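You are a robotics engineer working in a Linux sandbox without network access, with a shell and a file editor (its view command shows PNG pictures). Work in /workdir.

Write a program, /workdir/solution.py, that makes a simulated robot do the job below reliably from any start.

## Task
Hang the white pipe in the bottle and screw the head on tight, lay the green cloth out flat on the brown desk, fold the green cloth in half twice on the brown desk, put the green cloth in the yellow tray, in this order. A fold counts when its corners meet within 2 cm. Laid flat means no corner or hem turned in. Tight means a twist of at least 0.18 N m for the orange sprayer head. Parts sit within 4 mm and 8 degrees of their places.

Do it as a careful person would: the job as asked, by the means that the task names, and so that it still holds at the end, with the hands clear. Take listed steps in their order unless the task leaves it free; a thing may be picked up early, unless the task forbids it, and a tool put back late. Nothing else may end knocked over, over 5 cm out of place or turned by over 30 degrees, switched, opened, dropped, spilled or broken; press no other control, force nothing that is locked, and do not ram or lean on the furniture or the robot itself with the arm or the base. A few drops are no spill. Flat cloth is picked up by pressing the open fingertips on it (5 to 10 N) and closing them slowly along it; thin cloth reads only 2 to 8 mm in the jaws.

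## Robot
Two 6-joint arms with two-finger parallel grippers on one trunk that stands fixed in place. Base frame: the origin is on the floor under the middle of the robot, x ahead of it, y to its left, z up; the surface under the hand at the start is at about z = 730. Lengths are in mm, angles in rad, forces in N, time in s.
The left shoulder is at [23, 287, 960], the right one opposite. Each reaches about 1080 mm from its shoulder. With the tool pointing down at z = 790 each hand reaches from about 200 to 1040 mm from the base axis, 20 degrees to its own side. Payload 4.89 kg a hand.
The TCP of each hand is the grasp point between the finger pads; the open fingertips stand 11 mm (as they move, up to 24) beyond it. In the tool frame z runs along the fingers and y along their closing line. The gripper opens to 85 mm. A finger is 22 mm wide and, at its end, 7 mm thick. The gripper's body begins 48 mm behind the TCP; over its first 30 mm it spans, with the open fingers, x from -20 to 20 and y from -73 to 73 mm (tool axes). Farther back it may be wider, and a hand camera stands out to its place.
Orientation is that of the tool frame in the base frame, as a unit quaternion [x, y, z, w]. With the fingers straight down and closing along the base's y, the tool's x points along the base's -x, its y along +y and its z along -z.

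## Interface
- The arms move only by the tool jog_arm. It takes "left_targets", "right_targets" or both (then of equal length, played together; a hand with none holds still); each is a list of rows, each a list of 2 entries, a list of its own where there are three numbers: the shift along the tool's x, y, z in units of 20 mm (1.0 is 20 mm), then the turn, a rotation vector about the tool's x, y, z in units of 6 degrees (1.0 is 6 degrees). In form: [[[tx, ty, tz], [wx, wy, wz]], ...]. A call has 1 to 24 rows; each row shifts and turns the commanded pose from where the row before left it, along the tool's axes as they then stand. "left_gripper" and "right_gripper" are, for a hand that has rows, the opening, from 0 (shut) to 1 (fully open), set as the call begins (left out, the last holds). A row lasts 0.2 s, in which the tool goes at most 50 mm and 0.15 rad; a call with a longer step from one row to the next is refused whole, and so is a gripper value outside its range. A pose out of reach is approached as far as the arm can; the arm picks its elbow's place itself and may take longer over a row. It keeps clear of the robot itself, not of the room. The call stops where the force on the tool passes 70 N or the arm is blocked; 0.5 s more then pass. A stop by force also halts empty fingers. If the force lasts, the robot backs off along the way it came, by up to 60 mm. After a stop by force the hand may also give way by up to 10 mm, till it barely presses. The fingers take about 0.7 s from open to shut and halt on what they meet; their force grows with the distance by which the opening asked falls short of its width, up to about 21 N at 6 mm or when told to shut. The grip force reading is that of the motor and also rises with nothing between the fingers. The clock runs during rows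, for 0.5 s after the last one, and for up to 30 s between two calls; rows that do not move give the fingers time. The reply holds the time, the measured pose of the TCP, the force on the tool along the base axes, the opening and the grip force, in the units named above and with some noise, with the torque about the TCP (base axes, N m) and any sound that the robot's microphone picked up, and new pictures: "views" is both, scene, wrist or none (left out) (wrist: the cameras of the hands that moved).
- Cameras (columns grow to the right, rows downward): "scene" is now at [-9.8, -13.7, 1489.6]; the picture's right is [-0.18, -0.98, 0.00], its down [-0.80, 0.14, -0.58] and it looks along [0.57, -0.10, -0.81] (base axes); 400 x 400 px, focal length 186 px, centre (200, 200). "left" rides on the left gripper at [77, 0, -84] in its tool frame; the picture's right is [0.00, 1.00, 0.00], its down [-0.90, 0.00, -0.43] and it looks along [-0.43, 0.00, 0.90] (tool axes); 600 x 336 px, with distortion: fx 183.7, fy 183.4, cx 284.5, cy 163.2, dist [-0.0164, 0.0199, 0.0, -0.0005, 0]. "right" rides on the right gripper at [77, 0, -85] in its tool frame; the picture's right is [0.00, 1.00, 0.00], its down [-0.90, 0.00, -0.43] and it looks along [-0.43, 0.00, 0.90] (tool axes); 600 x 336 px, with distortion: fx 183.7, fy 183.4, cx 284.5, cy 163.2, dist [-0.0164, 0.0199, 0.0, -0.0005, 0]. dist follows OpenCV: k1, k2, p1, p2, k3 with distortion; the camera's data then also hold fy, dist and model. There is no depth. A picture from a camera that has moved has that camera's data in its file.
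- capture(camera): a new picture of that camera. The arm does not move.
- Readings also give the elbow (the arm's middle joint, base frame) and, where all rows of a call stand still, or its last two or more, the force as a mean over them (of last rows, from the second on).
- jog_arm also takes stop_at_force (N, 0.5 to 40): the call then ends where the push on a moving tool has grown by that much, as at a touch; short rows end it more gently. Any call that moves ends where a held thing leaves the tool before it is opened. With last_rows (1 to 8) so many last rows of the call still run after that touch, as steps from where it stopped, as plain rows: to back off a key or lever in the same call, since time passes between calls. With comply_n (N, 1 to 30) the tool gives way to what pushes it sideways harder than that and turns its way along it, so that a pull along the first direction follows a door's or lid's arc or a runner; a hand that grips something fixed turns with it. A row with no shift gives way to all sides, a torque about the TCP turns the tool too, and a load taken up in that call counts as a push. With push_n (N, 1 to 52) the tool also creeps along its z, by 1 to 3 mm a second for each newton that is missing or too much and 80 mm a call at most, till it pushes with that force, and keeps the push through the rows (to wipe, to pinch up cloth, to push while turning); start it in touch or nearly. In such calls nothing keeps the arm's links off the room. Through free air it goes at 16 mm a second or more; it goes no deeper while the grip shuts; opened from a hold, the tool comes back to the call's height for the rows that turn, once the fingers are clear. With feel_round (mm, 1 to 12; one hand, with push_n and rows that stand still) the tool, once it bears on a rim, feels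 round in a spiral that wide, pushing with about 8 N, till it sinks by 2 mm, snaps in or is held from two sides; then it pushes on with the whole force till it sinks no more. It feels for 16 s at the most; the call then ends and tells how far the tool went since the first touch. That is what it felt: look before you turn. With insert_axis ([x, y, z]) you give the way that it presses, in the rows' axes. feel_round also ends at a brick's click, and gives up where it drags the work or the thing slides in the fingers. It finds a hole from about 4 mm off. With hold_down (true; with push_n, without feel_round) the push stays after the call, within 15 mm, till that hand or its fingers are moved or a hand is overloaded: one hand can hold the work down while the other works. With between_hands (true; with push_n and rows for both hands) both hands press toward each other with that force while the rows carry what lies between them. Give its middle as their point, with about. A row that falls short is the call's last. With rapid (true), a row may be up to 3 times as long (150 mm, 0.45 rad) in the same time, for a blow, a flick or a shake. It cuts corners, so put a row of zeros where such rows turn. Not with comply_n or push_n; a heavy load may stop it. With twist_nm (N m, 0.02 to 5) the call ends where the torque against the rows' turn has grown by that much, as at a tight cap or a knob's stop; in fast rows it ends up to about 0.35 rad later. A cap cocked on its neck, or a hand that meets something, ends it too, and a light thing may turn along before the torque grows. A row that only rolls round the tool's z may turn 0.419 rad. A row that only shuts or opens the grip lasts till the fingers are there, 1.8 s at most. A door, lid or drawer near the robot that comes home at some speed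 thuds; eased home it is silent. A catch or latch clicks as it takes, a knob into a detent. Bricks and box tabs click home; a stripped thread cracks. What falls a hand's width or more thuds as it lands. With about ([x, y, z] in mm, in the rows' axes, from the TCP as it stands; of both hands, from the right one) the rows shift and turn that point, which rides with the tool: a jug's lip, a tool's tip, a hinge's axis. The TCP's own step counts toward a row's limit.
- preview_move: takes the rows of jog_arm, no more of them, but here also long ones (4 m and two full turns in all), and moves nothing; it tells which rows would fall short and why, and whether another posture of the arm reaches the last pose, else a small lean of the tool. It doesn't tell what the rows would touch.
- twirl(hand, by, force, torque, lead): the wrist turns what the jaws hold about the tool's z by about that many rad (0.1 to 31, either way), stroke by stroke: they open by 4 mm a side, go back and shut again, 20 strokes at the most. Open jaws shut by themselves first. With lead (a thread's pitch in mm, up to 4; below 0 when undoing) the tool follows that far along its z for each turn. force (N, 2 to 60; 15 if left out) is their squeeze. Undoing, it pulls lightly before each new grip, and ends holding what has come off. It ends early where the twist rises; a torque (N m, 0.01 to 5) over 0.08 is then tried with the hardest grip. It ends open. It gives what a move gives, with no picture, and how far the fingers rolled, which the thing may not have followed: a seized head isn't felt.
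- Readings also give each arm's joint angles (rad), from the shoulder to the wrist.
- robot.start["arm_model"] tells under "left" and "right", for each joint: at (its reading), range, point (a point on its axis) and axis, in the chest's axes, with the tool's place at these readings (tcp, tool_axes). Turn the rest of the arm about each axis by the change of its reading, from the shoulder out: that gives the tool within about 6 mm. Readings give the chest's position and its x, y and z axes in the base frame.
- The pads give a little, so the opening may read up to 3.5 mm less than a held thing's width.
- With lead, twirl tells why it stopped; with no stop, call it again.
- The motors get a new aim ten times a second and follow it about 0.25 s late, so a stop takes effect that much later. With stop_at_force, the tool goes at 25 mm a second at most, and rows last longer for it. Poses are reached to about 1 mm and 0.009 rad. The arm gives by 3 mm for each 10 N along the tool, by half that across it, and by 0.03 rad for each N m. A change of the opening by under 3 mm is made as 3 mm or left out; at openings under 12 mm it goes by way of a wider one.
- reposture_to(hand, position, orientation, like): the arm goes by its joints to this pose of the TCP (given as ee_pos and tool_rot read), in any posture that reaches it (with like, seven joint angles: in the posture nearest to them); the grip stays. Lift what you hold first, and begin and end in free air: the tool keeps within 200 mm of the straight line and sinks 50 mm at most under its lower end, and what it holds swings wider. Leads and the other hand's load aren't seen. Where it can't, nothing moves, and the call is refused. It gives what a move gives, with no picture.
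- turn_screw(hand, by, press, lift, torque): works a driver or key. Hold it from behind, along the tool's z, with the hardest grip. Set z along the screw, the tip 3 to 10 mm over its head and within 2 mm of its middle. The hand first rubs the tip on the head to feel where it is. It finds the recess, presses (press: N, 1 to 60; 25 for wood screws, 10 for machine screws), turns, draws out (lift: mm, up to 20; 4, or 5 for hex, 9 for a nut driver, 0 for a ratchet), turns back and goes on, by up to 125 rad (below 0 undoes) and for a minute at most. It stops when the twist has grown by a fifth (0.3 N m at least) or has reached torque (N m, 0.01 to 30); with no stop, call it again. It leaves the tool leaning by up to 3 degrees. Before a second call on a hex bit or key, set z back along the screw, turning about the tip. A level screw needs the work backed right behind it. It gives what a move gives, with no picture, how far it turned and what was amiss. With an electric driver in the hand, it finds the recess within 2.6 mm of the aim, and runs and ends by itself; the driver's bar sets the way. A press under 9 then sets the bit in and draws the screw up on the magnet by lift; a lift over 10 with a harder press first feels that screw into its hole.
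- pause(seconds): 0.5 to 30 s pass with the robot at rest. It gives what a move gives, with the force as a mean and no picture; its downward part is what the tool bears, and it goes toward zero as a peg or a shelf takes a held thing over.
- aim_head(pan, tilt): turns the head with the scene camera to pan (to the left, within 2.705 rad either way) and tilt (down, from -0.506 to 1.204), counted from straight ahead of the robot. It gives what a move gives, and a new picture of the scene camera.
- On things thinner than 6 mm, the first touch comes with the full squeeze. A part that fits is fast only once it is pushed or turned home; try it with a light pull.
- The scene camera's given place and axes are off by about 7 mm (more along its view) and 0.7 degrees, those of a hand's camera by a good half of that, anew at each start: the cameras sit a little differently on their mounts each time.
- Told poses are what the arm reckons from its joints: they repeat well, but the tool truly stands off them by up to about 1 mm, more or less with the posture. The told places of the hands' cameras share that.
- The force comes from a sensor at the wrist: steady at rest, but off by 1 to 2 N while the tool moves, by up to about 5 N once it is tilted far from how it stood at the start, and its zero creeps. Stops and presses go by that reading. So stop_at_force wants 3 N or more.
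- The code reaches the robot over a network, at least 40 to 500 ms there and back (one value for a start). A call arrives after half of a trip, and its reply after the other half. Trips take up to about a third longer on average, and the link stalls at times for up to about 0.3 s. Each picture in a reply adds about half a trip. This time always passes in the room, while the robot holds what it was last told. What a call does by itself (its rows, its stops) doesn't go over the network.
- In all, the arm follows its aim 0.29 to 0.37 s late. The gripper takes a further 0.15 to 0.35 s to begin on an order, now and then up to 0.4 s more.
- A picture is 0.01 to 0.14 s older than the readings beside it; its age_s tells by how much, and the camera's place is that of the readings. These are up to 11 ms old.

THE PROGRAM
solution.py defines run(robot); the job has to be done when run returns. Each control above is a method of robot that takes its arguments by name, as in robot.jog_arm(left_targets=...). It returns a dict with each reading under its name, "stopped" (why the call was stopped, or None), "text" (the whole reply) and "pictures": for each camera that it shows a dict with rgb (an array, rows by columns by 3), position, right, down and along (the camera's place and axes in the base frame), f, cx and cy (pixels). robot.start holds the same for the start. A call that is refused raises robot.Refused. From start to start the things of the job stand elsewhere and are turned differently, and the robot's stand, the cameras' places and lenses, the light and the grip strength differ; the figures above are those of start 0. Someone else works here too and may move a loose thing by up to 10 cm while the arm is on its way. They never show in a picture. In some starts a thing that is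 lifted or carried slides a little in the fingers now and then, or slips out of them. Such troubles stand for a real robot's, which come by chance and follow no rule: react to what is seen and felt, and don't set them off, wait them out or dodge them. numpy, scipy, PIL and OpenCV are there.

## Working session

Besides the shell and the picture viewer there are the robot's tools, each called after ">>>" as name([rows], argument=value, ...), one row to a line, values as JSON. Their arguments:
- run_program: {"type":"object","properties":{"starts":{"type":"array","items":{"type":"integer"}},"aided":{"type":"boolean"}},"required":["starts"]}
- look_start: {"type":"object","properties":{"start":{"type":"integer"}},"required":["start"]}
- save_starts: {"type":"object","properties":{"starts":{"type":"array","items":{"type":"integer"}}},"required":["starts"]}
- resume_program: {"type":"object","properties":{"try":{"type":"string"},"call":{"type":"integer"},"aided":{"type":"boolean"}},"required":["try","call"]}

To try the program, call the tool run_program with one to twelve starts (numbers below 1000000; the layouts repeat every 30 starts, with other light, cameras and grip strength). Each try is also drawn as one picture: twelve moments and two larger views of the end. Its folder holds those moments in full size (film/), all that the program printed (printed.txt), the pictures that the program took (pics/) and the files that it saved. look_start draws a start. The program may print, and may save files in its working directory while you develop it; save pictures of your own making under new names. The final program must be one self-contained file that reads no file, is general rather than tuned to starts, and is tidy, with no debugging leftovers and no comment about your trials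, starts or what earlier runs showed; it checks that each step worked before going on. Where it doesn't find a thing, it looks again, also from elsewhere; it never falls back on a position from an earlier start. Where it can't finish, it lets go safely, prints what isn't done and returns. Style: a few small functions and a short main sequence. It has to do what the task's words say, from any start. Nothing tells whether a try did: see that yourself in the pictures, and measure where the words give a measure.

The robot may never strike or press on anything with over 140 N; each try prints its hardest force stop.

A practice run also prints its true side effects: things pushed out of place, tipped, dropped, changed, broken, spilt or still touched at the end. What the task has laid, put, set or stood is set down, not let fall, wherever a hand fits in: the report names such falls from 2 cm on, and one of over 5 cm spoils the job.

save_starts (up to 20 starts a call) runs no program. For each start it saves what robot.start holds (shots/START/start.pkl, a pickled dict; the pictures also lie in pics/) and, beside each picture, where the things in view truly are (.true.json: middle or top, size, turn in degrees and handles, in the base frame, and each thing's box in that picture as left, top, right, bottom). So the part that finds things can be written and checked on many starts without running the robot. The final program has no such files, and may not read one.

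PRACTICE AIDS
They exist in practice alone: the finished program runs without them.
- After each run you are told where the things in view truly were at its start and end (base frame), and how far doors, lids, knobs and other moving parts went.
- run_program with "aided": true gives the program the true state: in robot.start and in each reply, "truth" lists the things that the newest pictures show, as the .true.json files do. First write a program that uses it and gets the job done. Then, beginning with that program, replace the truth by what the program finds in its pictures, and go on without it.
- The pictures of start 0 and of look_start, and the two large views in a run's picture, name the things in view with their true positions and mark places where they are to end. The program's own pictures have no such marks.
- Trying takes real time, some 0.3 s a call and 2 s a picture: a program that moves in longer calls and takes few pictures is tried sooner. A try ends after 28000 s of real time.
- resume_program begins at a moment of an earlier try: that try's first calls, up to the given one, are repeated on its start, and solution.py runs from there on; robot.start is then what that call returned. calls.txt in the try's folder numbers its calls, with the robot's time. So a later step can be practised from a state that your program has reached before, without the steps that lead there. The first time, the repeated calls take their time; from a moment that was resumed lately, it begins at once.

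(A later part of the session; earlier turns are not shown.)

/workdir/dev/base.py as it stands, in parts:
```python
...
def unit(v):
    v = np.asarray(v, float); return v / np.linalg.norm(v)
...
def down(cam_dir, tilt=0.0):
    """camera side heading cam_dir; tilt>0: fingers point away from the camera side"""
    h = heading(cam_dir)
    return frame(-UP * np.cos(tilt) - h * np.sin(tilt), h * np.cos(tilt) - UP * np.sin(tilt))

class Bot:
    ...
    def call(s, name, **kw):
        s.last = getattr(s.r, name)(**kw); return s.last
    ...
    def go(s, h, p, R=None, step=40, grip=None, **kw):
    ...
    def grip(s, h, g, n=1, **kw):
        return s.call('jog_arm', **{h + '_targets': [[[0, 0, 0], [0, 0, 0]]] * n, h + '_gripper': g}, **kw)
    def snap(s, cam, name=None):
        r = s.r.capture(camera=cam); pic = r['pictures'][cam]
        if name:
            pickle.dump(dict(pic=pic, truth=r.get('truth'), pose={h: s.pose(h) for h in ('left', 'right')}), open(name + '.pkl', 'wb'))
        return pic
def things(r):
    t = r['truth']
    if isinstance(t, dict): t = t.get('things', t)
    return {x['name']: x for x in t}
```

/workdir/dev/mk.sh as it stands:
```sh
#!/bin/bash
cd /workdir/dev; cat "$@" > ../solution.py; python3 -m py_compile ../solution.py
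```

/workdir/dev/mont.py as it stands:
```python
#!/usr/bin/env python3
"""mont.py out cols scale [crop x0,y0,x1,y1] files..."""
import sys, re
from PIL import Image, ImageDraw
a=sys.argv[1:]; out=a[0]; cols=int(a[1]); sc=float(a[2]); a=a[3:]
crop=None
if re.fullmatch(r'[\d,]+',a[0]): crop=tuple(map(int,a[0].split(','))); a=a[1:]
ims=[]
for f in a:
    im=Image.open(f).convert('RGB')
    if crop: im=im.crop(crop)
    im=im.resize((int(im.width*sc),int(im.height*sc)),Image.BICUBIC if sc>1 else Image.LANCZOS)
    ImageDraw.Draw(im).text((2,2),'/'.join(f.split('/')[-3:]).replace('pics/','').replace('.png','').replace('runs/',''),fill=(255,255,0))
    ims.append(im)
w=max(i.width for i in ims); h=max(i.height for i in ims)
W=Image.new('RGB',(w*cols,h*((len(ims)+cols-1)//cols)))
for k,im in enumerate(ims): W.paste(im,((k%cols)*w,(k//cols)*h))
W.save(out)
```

```bash
cd /workdir; R=$(ls -d runs/* | tail -1); grep -v "^left_\|^chest\|^head pan\|elbow\|torque" $R/printed.txt | cut -c1-400;  dev/mont.py tmp/m.png 3 1.0 $(ls $R/pics/*.png | tail -n +4)
```

```text
above t 3.2 [594.0, 195.6, 840.7] F [-0.2, 0.4, 0.0] w 59.2 g 0.1 None
low t 4.4 [594.5, 196.5, 765.5] F [-0.4, 0.4, 0.0] w 59.2 g 0.1 None
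touch t 6.1 [594.7, 196.5, 754.5] F [0.3, 0.5, 1.7] w 59.5 g 0.6 stopped in row 6 (left hand): the force on the tool changed by as much as was asked; the commanded pose now lies on the row's line, as far along as the tool got
shut t 10.7 [594.6, 196.3, 763.7] F [-0.8, 0.4, 4.0] w 7.5 g 18.4 None
lift t 14.4 [600.7, 201.6, 1098.0] F [0.2, 0.2, -1.1] w 7.2 g 18.0 None
side t 17.4 [499.6, -99.6, 950.6] F [0.0, 2.5, -0.9] w 85.2 g 0.1 None
t: 17.4
right_ee_pos: [499.6, -99.6, 950.6]
right_tool_rot: [-0.42, 0.732, 0.268, 0.465]
right_ft_force: [0.0, 2.5, -0.9]
right_width: 85.2
right_grasp_force: 0.1
right_joint angles: [-0.009, 0.363, 0.0, 2.499, 3.677, 0.665, -0.637]
right joints allow a turn about the tool's z of: [3.665, -2.269]
  cloth {'name': 'green cloth', 'centre': [608.0, 204.0, 1075.0], 'corners': [[578.0, 307.0, 1057.0], [596.0, 125.0, 1060.0], [651.0, 121.0, 1071.0], [593.0, 310.0, 1062.0]], 'top_z': 1116.0, 'own_corners': [[632.0, 164.0, 1026.0], [651.0, 121.0, 1071.0], [596.0, 125.0, 1060.0], [643.0, 266.0, 1024.0]], 'lies_open': 0.15}
  cloth {'name': 'green cloth', 'centre': [590.0, 197.0, 1074.0], 'corners': [[531.0, 253.0, 1069.0], [593.0, 95.0, 1058.0], [608.0, 96.0, 1051.0], [604.0, 271.0, 1108.0]], 'top_z': 1115.0, 'own_corners': [[579.0, 243.0, 1014.0], [531.0, 253.0, 1069.0], [588.0, 277.0, 1064.0], [553.0, 153.0, 1026.0]], 'lies_open': 0.13}
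```

View /workdir/tmp/m.png

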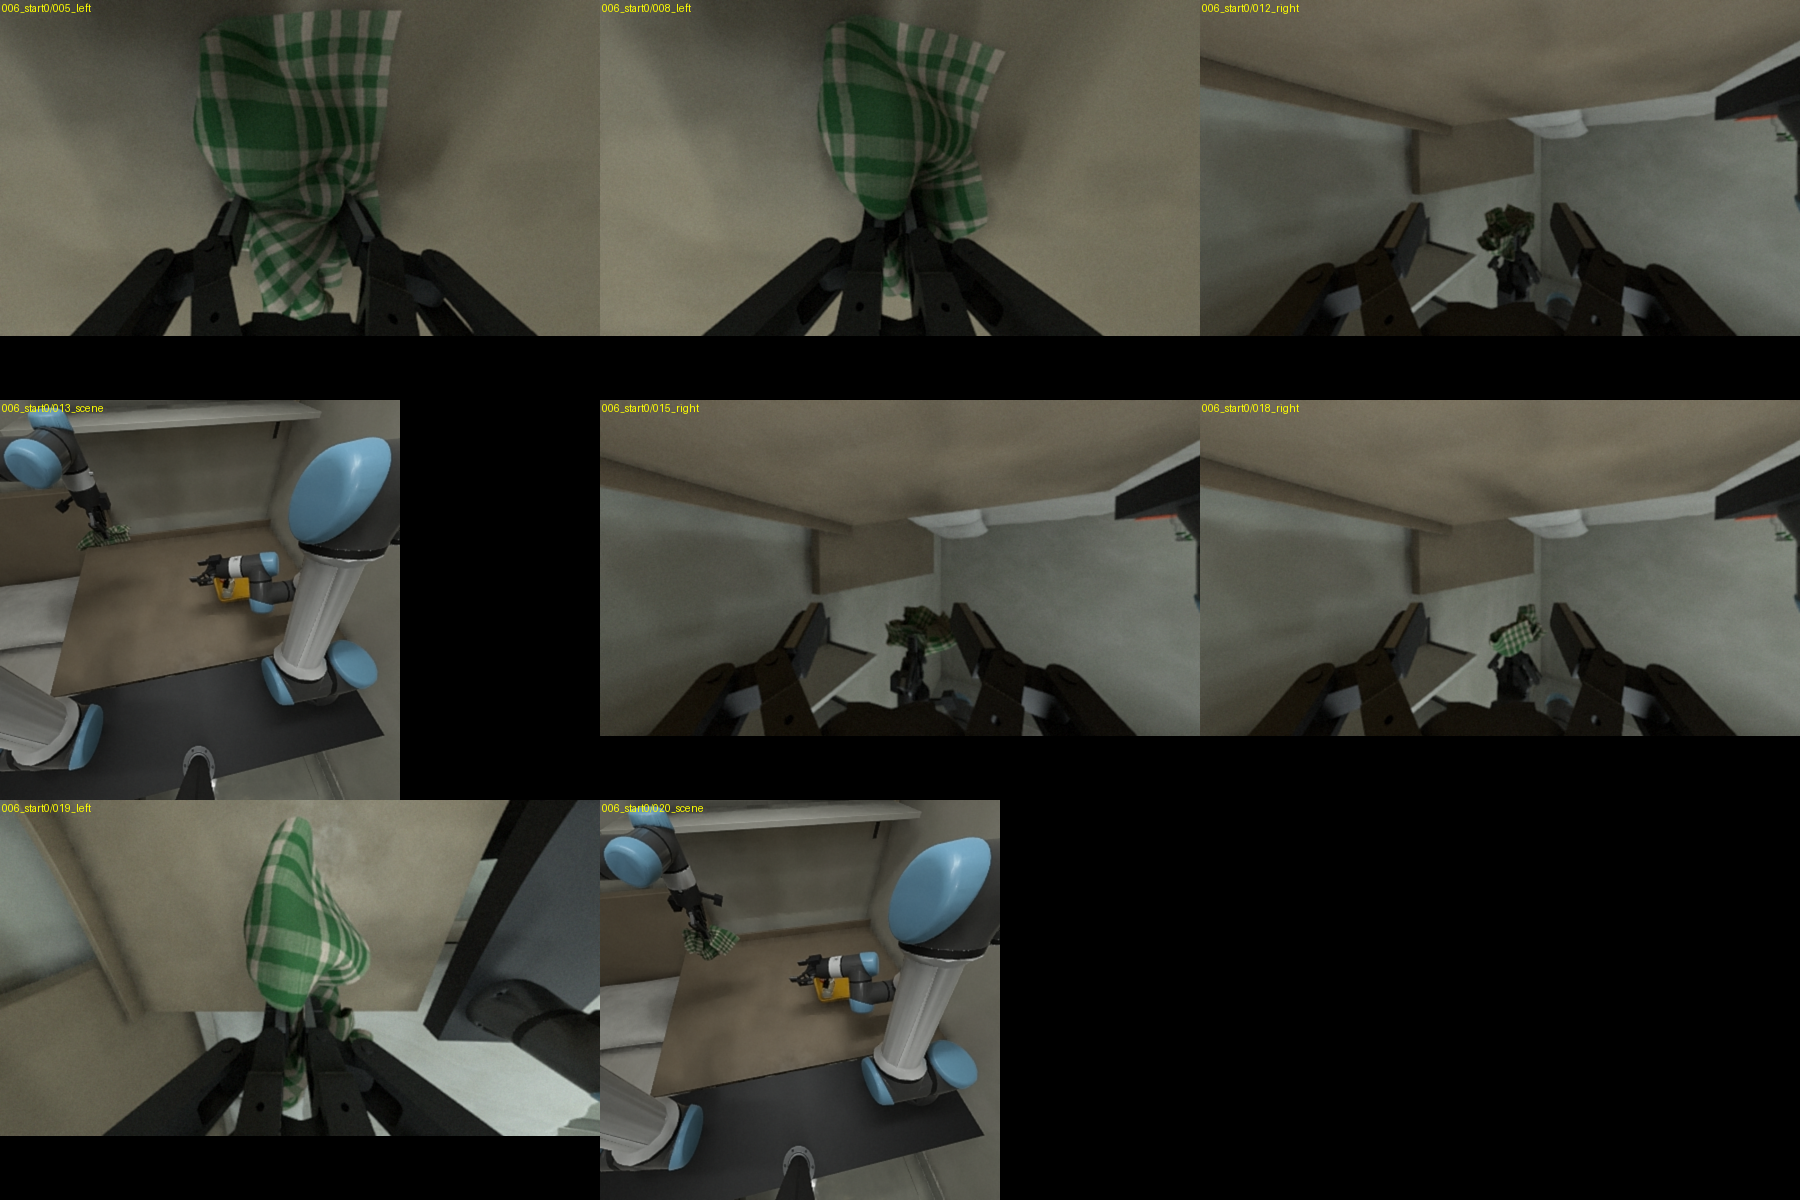

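```bash
cd /workdir/dev; cat > e3.py <<'EOF'
def cl(b):
    t = things(b.last).get('green cloth'); return t
def brief(b, h, tag):
    r = b.last; c = cl(b)
    print(tag, 't', r['t'], r[h + '_ee_pos'], 'F', r[h + '_ft_force'], 'w', r[h + '_width'], 'g', r[h + '_grasp_force'], (r['stopped'] or '')[:40], c and (c['own_corners'], c['lies_open']))
def run(robot):
    b = Bot(robot)
    T = things(robot.start)
    c = np.array(T['green cloth']['centre']); k = np.array(T['green cloth']['own_corners'][3])
    d = unit((c - k) * [1, 1, 0]); a = np.arctan2(d[1], d[0])
    g = k + d * 18
    R = down(a - np.pi / 2)
    b.go('left', [g[0], g[1], 765], R, grip=0.4); brief(b, 'left', 'low')
    b.go('left', [g[0], g[1], 745], R, step=3, stop_at_force=4); brief(b, 'left', 'touch')
    b.snap('left')
    b.grip('left', 0, n=6, push_n=7); brief(b, 'left', 'shut')
    b.snap('left')
    b.go('left', [g[0], g[1], 800], R, step=25); brief(b, 'left', 'lift')
    b.snap('left')
    b.go('left', [600, 200, 1160], R, step=30); brief(b, 'left', 'lift')
    b.go('right', [520, -30, 900], down(np.radians(250), np.radians(60))); brief(b, 'right', 'side')
    b.snap('right', 'hang0')
    rows = []
    for i in range(2): rows += [[[0, 0, 3], [0, 0, 0]], [[0, 0, -3], [0, 0, 0]]]
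    b.call('jog_arm', left_targets=rows + [[[0, 0, 0], [0, 0, 0]]] * 3, rapid=True); brief(b, 'left', 'shaken')
    b.snap('right', 'hang1')
    b.go('left', [600, 200, 1160], down(a)); b.snap('right', 'hang2'); brief(b, 'left', 'turned')
EOF
./mk.sh base.py e3.py
```

```text
(no output)
```

>>> run_program(starts=[0,2,3,7], aided=true)

```text
start 0: the program ran to its end; ended at 22 s after 14 calls; force stops 0; side effects: round cloth is still touched; picture: runs/007_start0/film.png
truly, at the start (base frame, mm): small bottle middle [513.0, -252.0, 809.0], turned 88.0 degrees; suction pipe middle [563.0, -395.0, 741.0], turned 88.0 degrees; orange sprayer head middle [613.0, -270.0, 764.0], turned 88.0 degrees; green cloth middle [594.0, 196.0, 753.0], its own corners [[619.0, 189.0, 734.0], [629.0, 97.0, 747.0], [576.0, 127.0, 737.0], [641.0, 296.0, 732.0]], 19% lying open; brown desk top [613.0, -95.0, 730.0], turned -90.0 degrees; round tray top [566.0, -333.0, 734.0], turned 88.0 degrees; yellow tray middle [566.0, -333.0, 756.0], turned 88.0 degrees
truly, at the end (base frame, mm): small bottle middle [513.0, -252.0, 809.0], turned 88.0 degrees; orange sprayer head middle [613.0, -270.0, 764.0], turned 88.0 degrees; green cloth middle [595.0, 184.0, 951.0], its own corners [[534.0, 173.0, 868.0], [643.0, 188.0, 765.0], [625.0, 225.0, 901.0], [589.0, 195.0, 1126.0]], 15% lying open; brown desk top [613.0, -95.0, 730.0], turned -90.0 degrees; round tray top [566.0, -333.0, 734.0], turned 88.0 degrees; yellow tray middle [566.0, -333.0, 756.0], turned 88.0 degrees
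low t 2.8 [633.9, 279.6, 765.5] F [0.2, 0.7, -0.7] w 34.0 g 0.1  ([[619.0, 189.0, 734.0], [629.0, 97.0, 747.0], [576.0, 127.0, 737.0], [641.0, 296.0, 732.0]], 0.19)
touch t 4.6 [633.9, 279.7, 754.8] F [-0.6, 0.3, 1.3] w 34.5 g 0.6 stopped in row 6 (left hand): the force  ([[619.0, 189.0, 734.0], [629.0, 97.0, 747.0], [576.0, 128.0, 737.0], [641.0, 297.0, 731.0]], 0.19)
shut t 8.2 [634.3, 279.1, 755.6] F [-1.2, 0.5, 7.3] w 2.8 g 21.1  ([[617.0, 187.0, 731.0], [623.0, 96.0, 747.0], [571.0, 134.0, 733.0], [636.0, 292.0, 730.0]], 0.2)
lift t 9.5 [632.2, 280.1, 797.5] F [0.3, 0.7, -0.2] w 2.5 g 21.0  ([[617.0, 187.0, 731.0], [623.0, 96.0, 747.0], [570.0, 134.0, 734.0], [628.0, 290.0, 764.0]], 0.2)
lift t 13.1 [600.2, 199.7, 1160.3] F [0.0, 0.6, -0.9] w 2.5 g 21.0  ([[568.0, 275.0, 871.0], [543.0, 143.0, 767.0], [654.0, 174.0, 903.0], [597.0, 210.0, 1126.0]], 0.18)
side t 16.3 [519.9, -29.0, 901.0] F [-0.7, 1.9, -0.8] w 85.2 g 0.1  ([[586.0, 262.0, 868.0], [564.0, 149.0, 766.0], [622.0, 167.0, 902.0], [597.0, 210.0, 1126.0]], 0.15)
shaken t 18.6 [600.3, 200.3, 1160.3] F [0.2, 0.3, -1.0] w 2.5 g 20.6  ([[582.0, 266.0, 869.0], [575.0, 157.0, 765.0], [627.0, 173.0, 901.0], [597.0, 210.0, 1126.0]], 0.16)
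turned t 22.1 [600.3, 200.3, 1160.4] F [0.3, 0.3, -1.0] w 2.5 g 20.1  ([[537.0, 167.0, 867.0], [645.0, 191.0, 766.0], [621.0, 229.0, 901.0], [589.0, 195.0, 1126.0]], 0.15)

start 2: the program ran to its end; ended at 21 s after 14 calls; force stops 0; side effects: none; picture: runs/007_start2/film.png
truly, at the start (base frame, mm): small bottle middle [401.0, -266.0, 809.0], turned 163.0 degrees; suction pipe middle [552.0, -256.0, 741.0], turned 163.0 degrees; orange sprayer head middle [446.0, -175.0, 764.0], turned 163.0 degrees; green cloth middle [540.0, 185.0, 749.0], its own corners [[590.0, 203.0, 732.0], [637.0, 119.0, 758.0], [498.0, 191.0, 731.0], [552.0, 293.0, 738.0]], 27% lying open; brown desk top [613.0, -45.0, 730.0], turned -90.0 degrees; round tray top [494.0, -237.0, 734.0], turned 163.0 degrees; yellow tray middle [494.0, -237.0, 756.0], turned 163.0 degrees
truly, at the end (base frame, mm): small bottle middle [401.0, -266.0, 809.0], turned 163.0 degrees; orange sprayer head middle [446.0, -175.0, 764.0], turned 163.0 degrees; green cloth middle [539.0, 189.0, 749.0], its own corners [[590.0, 203.0, 731.0], [637.0, 119.0, 757.0], [498.0, 193.0, 731.0], [533.0, 312.0, 742.0]], 28% lying open; brown desk top [613.0, -45.0, 730.0], turned -90.0 degrees; round tray top [494.0, -237.0, 734.0], turned 163.0 degrees; yellow tray middle [494.0, -237.0, 756.0], turned 163.0 degrees
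low t 2.5 [550.5, 275.2, 764.8] F [-0.3, -0.5, 0.8] w 33.9 g 0.0  ([[590.0, 203.0, 732.0], [637.0, 119.0, 757.0], [498.0, 191.0, 731.0], [548.0, 292.0, 741.0]], 0.27)
touch t 4.3 [550.6, 275.0, 754.5] F [-0.1, -0.3, 1.3] w 33.9 g 0.2 stopped in row 6 (left hand): the force  ([[590.0, 203.0, 732.0], [637.0, 119.0, 757.0], [498.0, 191.0, 731.0], [534.0, 289.0, 755.0]], 0.27)
shut t 7.3 [550.5, 274.7, 755.0] F [-0.5, -0.8, 5.0] w 0.0 g 26.3  ([[590.0, 203.0, 731.0], [637.0, 119.0, 757.0], [499.0, 192.0, 731.0], [525.0, 298.0, 758.0]], 0.27)
lift t 8.5 [548.9, 275.0, 797.3] F [-1.0, -0.2, -0.7] w 0.0 g 27.0  ([[590.0, 203.0, 731.0], [637.0, 119.0, 757.0], [498.0, 193.0, 731.0], [533.0, 312.0, 742.0]], 0.28)
lift t 11.9 [600.3, 200.9, 1160.4] F [-0.5, -0.1, -0.1] w 0.0 g 26.5  ([[590.0, 203.0, 731.0], [637.0, 119.0, 757.0], [498.0, 193.0, 731.0], [533.0, 312.0, 742.0]], 0.28)
side t 15.3 [519.5, -30.5, 899.8] F [1.8, -2.1, 1.4] w 85.1 g 0.1  ([[590.0, 203.0, 731.0], [637.0, 119.0, 757.0], [498.0, 193.0, 731.0], [533.0, 312.0, 742.0]], 0.28)
shaken t 17.5 [599.8, 201.2, 1160.4] F [-0.2, -0.1, -0.6] w 0.0 g 26.2  ([[590.0, 203.0, 731.0], [637.0, 119.0, 757.0], [498.0, 193.0, 731.0], [533.0, 312.0, 742.0]], 0.28)
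turned t 20.7 [600.6, 199.5, 1160.2] F [-0.3, 0.1, 0.0] w 0.0 g 26.5  ([[590.0, 203.0, 731.0], [637.0, 119.0, 757.0], [498.0, 193.0, 731.0], [533.0, 312.0, 742.0]], 0.28)

start 3: the program ran to its end; ended at 21 s after 14 calls; force stops 0; side effects: round cloth is still touched; picture: runs/007_start3/film.png
truly, at the start (base frame, mm): small bottle middle [558.0, -317.0, 809.0], turned 136.0 degrees; suction pipe middle [698.0, -375.0, 741.0], turned 136.0 degrees; orange sprayer head middle [639.0, -255.0, 764.0], turned 136.0 degrees; green cloth middle [583.0, 212.0, 752.0], its own corners [[627.0, 196.0, 731.0], [616.0, 111.0, 741.0], [529.0, 259.0, 733.0], [650.0, 283.0, 731.0]], 23% lying open; brown desk top [663.0, -95.0, 730.0], turned -90.0 degrees; round tray top [654.0, -332.0, 734.0], turned 136.0 degrees; yellow tray middle [654.0, -332.0, 756.0], turned 136.0 degrees
truly, at the end (base frame, mm): small bottle middle [558.0, -317.0, 809.0], turned 136.0 degrees; green cloth middle [597.0, 180.0, 994.0], its own corners [[588.0, 145.0, 855.0], [625.0, 151.0, 822.0], [551.0, 217.0, 1025.0], [581.0, 226.0, 1104.0]], 11% lying open; yellow tray middle [654.0, -332.0, 756.0], turned 136.0 degrees
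low t 2.5 [638.1, 269.2, 765.0] F [-0.3, -0.4, 0.4] w 34.0 g 0.0  ([[627.0, 195.0, 731.0], [616.0, 110.0, 740.0], [529.0, 259.0, 731.0], [648.0, 294.0, 732.0]], 0.24)
touch t 4.1 [637.7, 269.9, 757.4] F [-0.4, 0.1, 2.1] w 34.0 g 0.5 stopped in row 5 (left hand): the force  ([[627.0, 194.0, 731.0], [616.0, 111.0, 740.0], [530.0, 258.0, 731.0], [641.0, 299.0, 731.0]], 0.24)
shut t 7.2 [637.8, 269.6, 757.5] F [-1.0, 0.1, 7.0] w 2.7 g 32.8  ([[627.0, 193.0, 731.0], [620.0, 114.0, 740.0], [534.0, 256.0, 731.0], [652.0, 302.0, 732.0]], 0.24)
lift t 8.4 [637.0, 269.8, 797.3] F [-0.5, 0.4, -0.3] w 2.7 g 33.5  ([[627.0, 194.0, 731.0], [620.0, 114.0, 740.0], [536.0, 255.0, 731.0], [656.0, 301.0, 741.0]], 0.25)
lift t 11.8 [600.6, 202.5, 1160.2] F [-0.2, -0.6, -0.4] w 2.7 g 32.8  ([[543.0, 223.0, 857.0], [540.0, 168.0, 824.0], [622.0, 249.0, 1025.0], [628.0, 222.0, 1107.0]], 0.13)
side t 14.9 [520.6, -30.1, 900.4] F [-0.6, -0.1, 0.2] w 85.3 g 0.0  ([[548.0, 225.0, 856.0], [548.0, 176.0, 822.0], [623.0, 250.0, 1026.0], [628.0, 222.0, 1107.0]], 0.12)
shaken t 17.2 [600.9, 202.0, 1160.1] F [-0.3, -0.1, -0.4] w 2.7 g 32.5  ([[548.0, 224.0, 857.0], [548.0, 175.0, 822.0], [624.0, 248.0, 1026.0], [628.0, 221.0, 1106.0]], 0.12)
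turned t 20.4 [599.4, 199.9, 1159.9] F [-0.6, -0.1, -0.1] w 2.7 g 32.8  ([[589.0, 145.0, 854.0], [625.0, 151.0, 821.0], [551.0, 216.0, 1025.0], [580.0, 226.0, 1104.0]], 0.11)

start 7: the program ran to its end; ended at 21 s after 14 calls; force stops 0; side effects: round cloth is still touched; picture: runs/007_start7/film.png
truly, at the start (base frame, mm): small bottle middle [754.0, -464.0, 809.0], turned -93.0 degrees; suction pipe middle [706.0, -320.0, 741.0], turned -93.0 degrees; orange sprayer head middle [654.0, -444.0, 764.0], turned -93.0 degrees; green cloth middle [571.0, 212.0, 749.0], its own corners [[601.0, 203.0, 731.0], [627.0, 126.0, 739.0], [527.0, 196.0, 766.0], [609.0, 335.0, 732.0]], 23% lying open; brown desk top [663.0, -45.0, 730.0], turned -90.0 degrees; round tray top [702.0, -382.0, 734.0], turned -93.0 degrees; yellow tray middle [702.0, -382.0, 756.0], turned -93.0 degrees
truly, at the end (base frame, mm): small bottle middle [754.0, -464.0, 809.0], turned -93.0 degrees; orange sprayer head middle [654.0, -444.0, 764.0], turned -93.0 degrees; green cloth middle [598.0, 183.0, 953.0], its own corners [[551.0, 169.0, 869.0], [639.0, 190.0, 767.0], [596.0, 217.0, 897.0], [600.0, 200.0, 1135.0]], 14% lying open; brown desk top [663.0, -45.0, 730.0], turned -90.0 degrees; yellow tray middle [702.0, -382.0, 756.0], turned -93.0 degrees
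low t 2.5 [604.1, 317.4, 765.3] F [-1.2, 0.8, 0.9] w 34.6 g 0.1  ([[601.0, 203.0, 731.0], [627.0, 126.0, 739.0], [527.0, 197.0, 766.0], [609.0, 335.0, 732.0]], 0.23)
touch t 4.3 [604.0, 317.3, 755.1] F [-1.3, 0.6, 0.9] w 34.9 g 0.1 stopped in row 6 (left hand): the force  ([[601.0, 203.0, 731.0], [627.0, 126.0, 739.0], [528.0, 197.0, 765.0], [608.0, 336.0, 731.0]], 0.23)
shut t 7.2 [604.2, 317.0, 756.3] F [-0.8, 1.0, 8.1] w 2.9 g 10.7  ([[601.0, 203.0, 731.0], [627.0, 127.0, 740.0], [533.0, 208.0, 768.0], [605.0, 317.0, 731.0]], 0.23)
lift t 8.6 [602.9, 318.1, 797.4] F [-0.6, 0.4, -0.7] w 2.9 g 10.4  ([[601.0, 203.0, 731.0], [627.0, 127.0, 740.0], [531.0, 207.0, 767.0], [604.0, 318.0, 772.0]], 0.23)
lift t 12.1 [600.3, 200.9, 1160.4] F [-1.0, 0.4, -0.4] w 2.9 g 11.2  ([[549.0, 231.0, 868.0], [599.0, 140.0, 771.0], [618.0, 182.0, 899.0], [602.0, 201.0, 1135.0]], 0.16)
side t 15.3 [519.2, -30.5, 899.9] F [-0.9, 0.3, -0.9] w 85.3 g 0.1  ([[573.0, 250.0, 869.0], [582.0, 156.0, 767.0], [620.0, 200.0, 898.0], [602.0, 201.0, 1135.0]], 0.15)
shaken t 17.7 [600.0, 201.0, 1160.5] F [-0.3, -0.2, 0.7] w 2.9 g 10.5  ([[578.0, 249.0, 869.0], [587.0, 160.0, 768.0], [614.0, 204.0, 898.0], [601.0, 201.0, 1135.0]], 0.14)
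turned t 21.0 [600.2, 200.2, 1160.2] F [-0.2, 0.5, -0.1] w 2.9 g 10.0  ([[550.0, 175.0, 869.0], [638.0, 186.0, 767.0], [600.0, 218.0, 897.0], [600.0, 200.0, 1135.0]], 0.14)
```

```bash
cd /workdir; dev/mont.py tmp/m.png 6 0.9 110,0,460,336 $(for R in $(ls -d runs/* | tail -4); do ls $R/pics/*.png | tail -n +4; done); for R in $(ls -d runs/* | tail -4); do ls -ld --time-style=full-iso $R/calls.txt; cat $R/printed.txt; done
```

```text
-rw-r--r-- 1 agent agent 236 1970-01-01 00:00:00.000000000 +0000 runs/007_start0/calls.txt
low t 2.8 [633.9, 279.6, 765.5] F [0.2, 0.7, -0.7] w 34.0 g 0.1  ([[619.0, 189.0, 734.0], [629.0, 97.0, 747.0], [576.0, 127.0, 737.0], [641.0, 296.0, 732.0]], 0.19)
touch t 4.6 [633.9, 279.7, 754.8] F [-0.6, 0.3, 1.3] w 34.5 g 0.6 stopped in row 6 (left hand): the force  ([[619.0, 189.0, 734.0], [629.0, 97.0, 747.0], [576.0, 128.0, 737.0], [641.0, 297.0, 731.0]], 0.19)
shut t 8.2 [634.3, 279.1, 755.6] F [-1.2, 0.5, 7.3] w 2.8 g 21.1  ([[617.0, 187.0, 731.0], [623.0, 96.0, 747.0], [571.0, 134.0, 733.0], [636.0, 292.0, 730.0]], 0.2)
lift t 9.5 [632.2, 280.1, 797.5] F [0.3, 0.7, -0.2] w 2.5 g 21.0  ([[617.0, 187.0, 731.0], [623.0, 96.0, 747.0], [570.0, 134.0, 734.0], [628.0, 290.0, 764.0]], 0.2)
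lift t 13.1 [600.2, 199.7, 1160.3] F [0.0, 0.6, -0.9] w 2.5 g 21.0  ([[568.0, 275.0, 871.0], [543.0, 143.0, 767.0], [654.0, 174.0, 903.0], [597.0, 210.0, 1126.0]], 0.18)
side t 16.3 [519.9, -29.0, 901.0] F [-0.7, 1.9, -0.8] w 85.2 g 0.1  ([[586.0, 262.0, 868.0], [564.0, 149.0, 766.0], [622.0, 167.0, 902.0], [597.0, 210.0, 1126.0]], 0.15)
shaken t 18.6 [600.3, 200.3, 1160.3] F [0.2, 0.3, -1.0] w 2.5 g 20.6  ([[582.0, 266.0, 869.0], [575.0, 157.0, 765.0], [627.0, 173.0, 901.0], [597.0, 210.0, 1126.0]], 0.16)
turned t 22.1 [600.3, 200.3, 1160.4] F [0.3, 0.3, -1.0] w 2.5 g 20.1  ([[537.0, 167.0, 867.0], [645.0, 191.0, 766.0], [621.0, 229.0, 901.0], [589.0, 195.0, 1126.0]], 0.15)
-rw-r--r-- 1 agent agent 236 1970-01-01 00:00:00.000000000 +0000 runs/007_start2/calls.txt
low t 2.5 [550.5, 275.2, 764.8] F [-0.3, -0.5, 0.8] w 33.9 g 0.0  ([[590.0, 203.0, 732.0], [637.0, 119.0, 757.0], [498.0, 191.0, 731.0], [548.0, 292.0, 741.0]], 0.27)
touch t 4.3 [550.6, 275.0, 754.5] F [-0.1, -0.3, 1.3] w 33.9 g 0.2 stopped in row 6 (left hand): the force  ([[590.0, 203.0, 732.0], [637.0, 119.0, 757.0], [498.0, 191.0, 731.0], [534.0, 289.0, 755.0]], 0.27)
shut t 7.3 [550.5, 274.7, 755.0] F [-0.5, -0.8, 5.0] w 0.0 g 26.3  ([[590.0, 203.0, 731.0], [637.0, 119.0, 757.0], [499.0, 192.0, 731.0], [525.0, 298.0, 758.0]], 0.27)
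lift t 8.5 [548.9, 275.0, 797.3] F [-1.0, -0.2, -0.7] w 0.0 g 27.0  ([[590.0, 203.0, 731.0], [637.0, 119.0, 757.0], [498.0, 193.0, 731.0], [533.0, 312.0, 742.0]], 0.28)
lift t 11.9 [600.3, 200.9, 1160.4] F [-0.5, -0.1, -0.1] w 0.0 g 26.5  ([[590.0, 203.0, 731.0], [637.0, 119.0, 757.0], [498.0, 193.0, 731.0], [533.0, 312.0, 742.0]], 0.28)
side t 15.3 [519.5, -30.5, 899.8] F [1.8, -2.1, 1.4] w 85.1 g 0.1  ([[590.0, 203.0, 731.0], [637.0, 119.0, 757.0], [498.0, 193.0, 731.0], [533.0, 312.0, 742.0]], 0.28)
shaken t 17.5 [599.8, 201.2, 1160.4] F [-0.2, -0.1, -0.6] w 0.0 g 26.2  ([[590.0, 203.0, 731.0], [637.0, 119.0, 757.0], [498.0, 193.0, 731.0], [533.0, 312.0, 742.0]], 0.28)
turned t 20.7 [600.6, 199.5, 1160.2] F [-0.3, 0.1, 0.0] w 0.0 g 26.5  ([[590.0, 203.0, 731.0], [637.0, 119.0, 757.0], [498.0, 193.0, 731.0], [533.0, 312.0, 742.0]], 0.28)
-rw-r--r-- 1 agent agent 236 1970-01-01 00:00:00.000000000 +0000 runs/007_start3/calls.txt
low t 2.5 [638.1, 269.2, 765.0] F [-0.3, -0.4, 0.4] w 34.0 g 0.0  ([[627.0, 195.0, 731.0], [616.0, 110.0, 740.0], [529.0, 259.0, 731.0], [648.0, 294.0, 732.0]], 0.24)
touch t 4.1 [637.7, 269.9, 757.4] F [-0.4, 0.1, 2.1] w 34.0 g 0.5 stopped in row 5 (left hand): the force  ([[627.0, 194.0, 731.0], [616.0, 111.0, 740.0], [530.0, 258.0, 731.0], [641.0, 299.0, 731.0]], 0.24)
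shut t 7.2 [637.8, 269.6, 757.5] F [-1.0, 0.1, 7.0] w 2.7 g 32.8  ([[627.0, 193.0, 731.0], [620.0, 114.0, 740.0], [534.0, 256.0, 731.0], [652.0, 302.0, 732.0]], 0.24)
lift t 8.4 [637.0, 269.8, 797.3] F [-0.5, 0.4, -0.3] w 2.7 g 33.5  ([[627.0, 194.0, 731.0], [620.0, 114.0, 740.0], [536.0, 255.0, 731.0], [656.0, 301.0, 741.0]], 0.25)
lift t 11.8 [600.6, 202.5, 1160.2] F [-0.2, -0.6, -0.4] w 2.7 g 32.8  ([[543.0, 223.0, 857.0], [540.0, 168.0, 824.0], [622.0, 249.0, 1025.0], [628.0, 222.0, 1107.0]], 0.13)
side t 14.9 [520.6, -30.1, 900.4] F [-0.6, -0.1, 0.2] w 85.3 g 0.0  ([[548.0, 225.0, 856.0], [548.0, 176.0, 822.0], [623.0, 250.0, 1026.0], [628.0, 222.0, 1107.0]], 0.12)
shaken t 17.2 [600.9, 202.0, 1160.1] F [-0.3, -0.1, -0.4] w 2.7 g 32.5  ([[548.0, 224.0, 857.0], [548.0, 175.0, 822.0], [624.0, 248.0, 1026.0], [628.0, 221.0, 1106.0]], 0.12)
turned t 20.4 [599.4, 199.9, 1159.9] F [-0.6, -0.1, -0.1] w 2.7 g 32.8  ([[589.0, 145.0, 854.0], [625.0, 151.0, 821.0], [551.0, 216.0, 1025.0], [580.0, 226.0, 1104.0]], 0.11)
-rw-r--r-- 1 agent agent 236 1970-01-01 00:00:00.000000000 +0000 runs/007_start7/calls.txt
low t 2.5 [604.1, 317.4, 765.3] F [-1.2, 0.8, 0.9] w 34.6 g 0.1  ([[601.0, 203.0, 731.0], [627.0, 126.0, 739.0], [527.0, 197.0, 766.0], [609.0, 335.0, 732.0]], 0.23)
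touch t 4.3 [604.0, 317.3, 755.1] F [-1.3, 0.6, 0.9] w 34.9 g 0.1 stopped in row 6 (left hand): the force  ([[601.0, 203.0, 731.0], [627.0, 126.0, 739.0], [528.0, 197.0, 765.0], [608.0, 336.0, 731.0]], 0.23)
shut t 7.2 [604.2, 317.0, 756.3] F [-0.8, 1.0, 8.1] w 2.9 g 10.7  ([[601.0, 203.0, 731.0], [627.0, 127.0, 740.0], [533.0, 208.0, 768.0], [605.0, 317.0, 731.0]], 0.23)
lift t 8.6 [602.9, 318.1, 797.4] F [-0.6, 0.4, -0.7] w 2.9 g 10.4  ([[601.0, 203.0, 731.0], [627.0, 127.0, 740.0], [531.0, 207.0, 767.0], [604.0, 318.0, 772.0]], 0.23)
lift t 12.1 [600.3, 200.9, 1160.4] F [-1.0, 0.4, -0.4] w 2.9 g 11.2  ([[549.0, 231.0, 868.0], [599.0, 140.0, 771.0], [618.0, 182.0, 899.0], [602.0, 201.0, 1135.0]], 0.16)
side t 15.3 [519.2, -30.5, 899.9] F [-0.9, 0.3, -0.9] w 85.3 g 0.1  ([[573.0, 250.0, 869.0], [582.0, 156.0, 767.0], [620.0, 200.0, 898.0], [602.0, 201.0, 1135.0]], 0.15)
shaken t 17.7 [600.0, 201.0, 1160.5] F [-0.3, -0.2, 0.7] w 2.9 g 10.5  ([[578.0, 249.0, 869.0], [587.0, 160.0, 768.0], [614.0, 204.0, 898.0], [601.0, 201.0, 1135.0]], 0.14)
turned t 21.0 [600.2, 200.2, 1160.2] F [-0.2, 0.5, -0.1] w 2.9 g 10.0  ([[550.0, 175.0, 869.0], [638.0, 186.0, 767.0], [600.0, 218.0, 897.0], [600.0, 200.0, 1135.0]], 0.14)
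```

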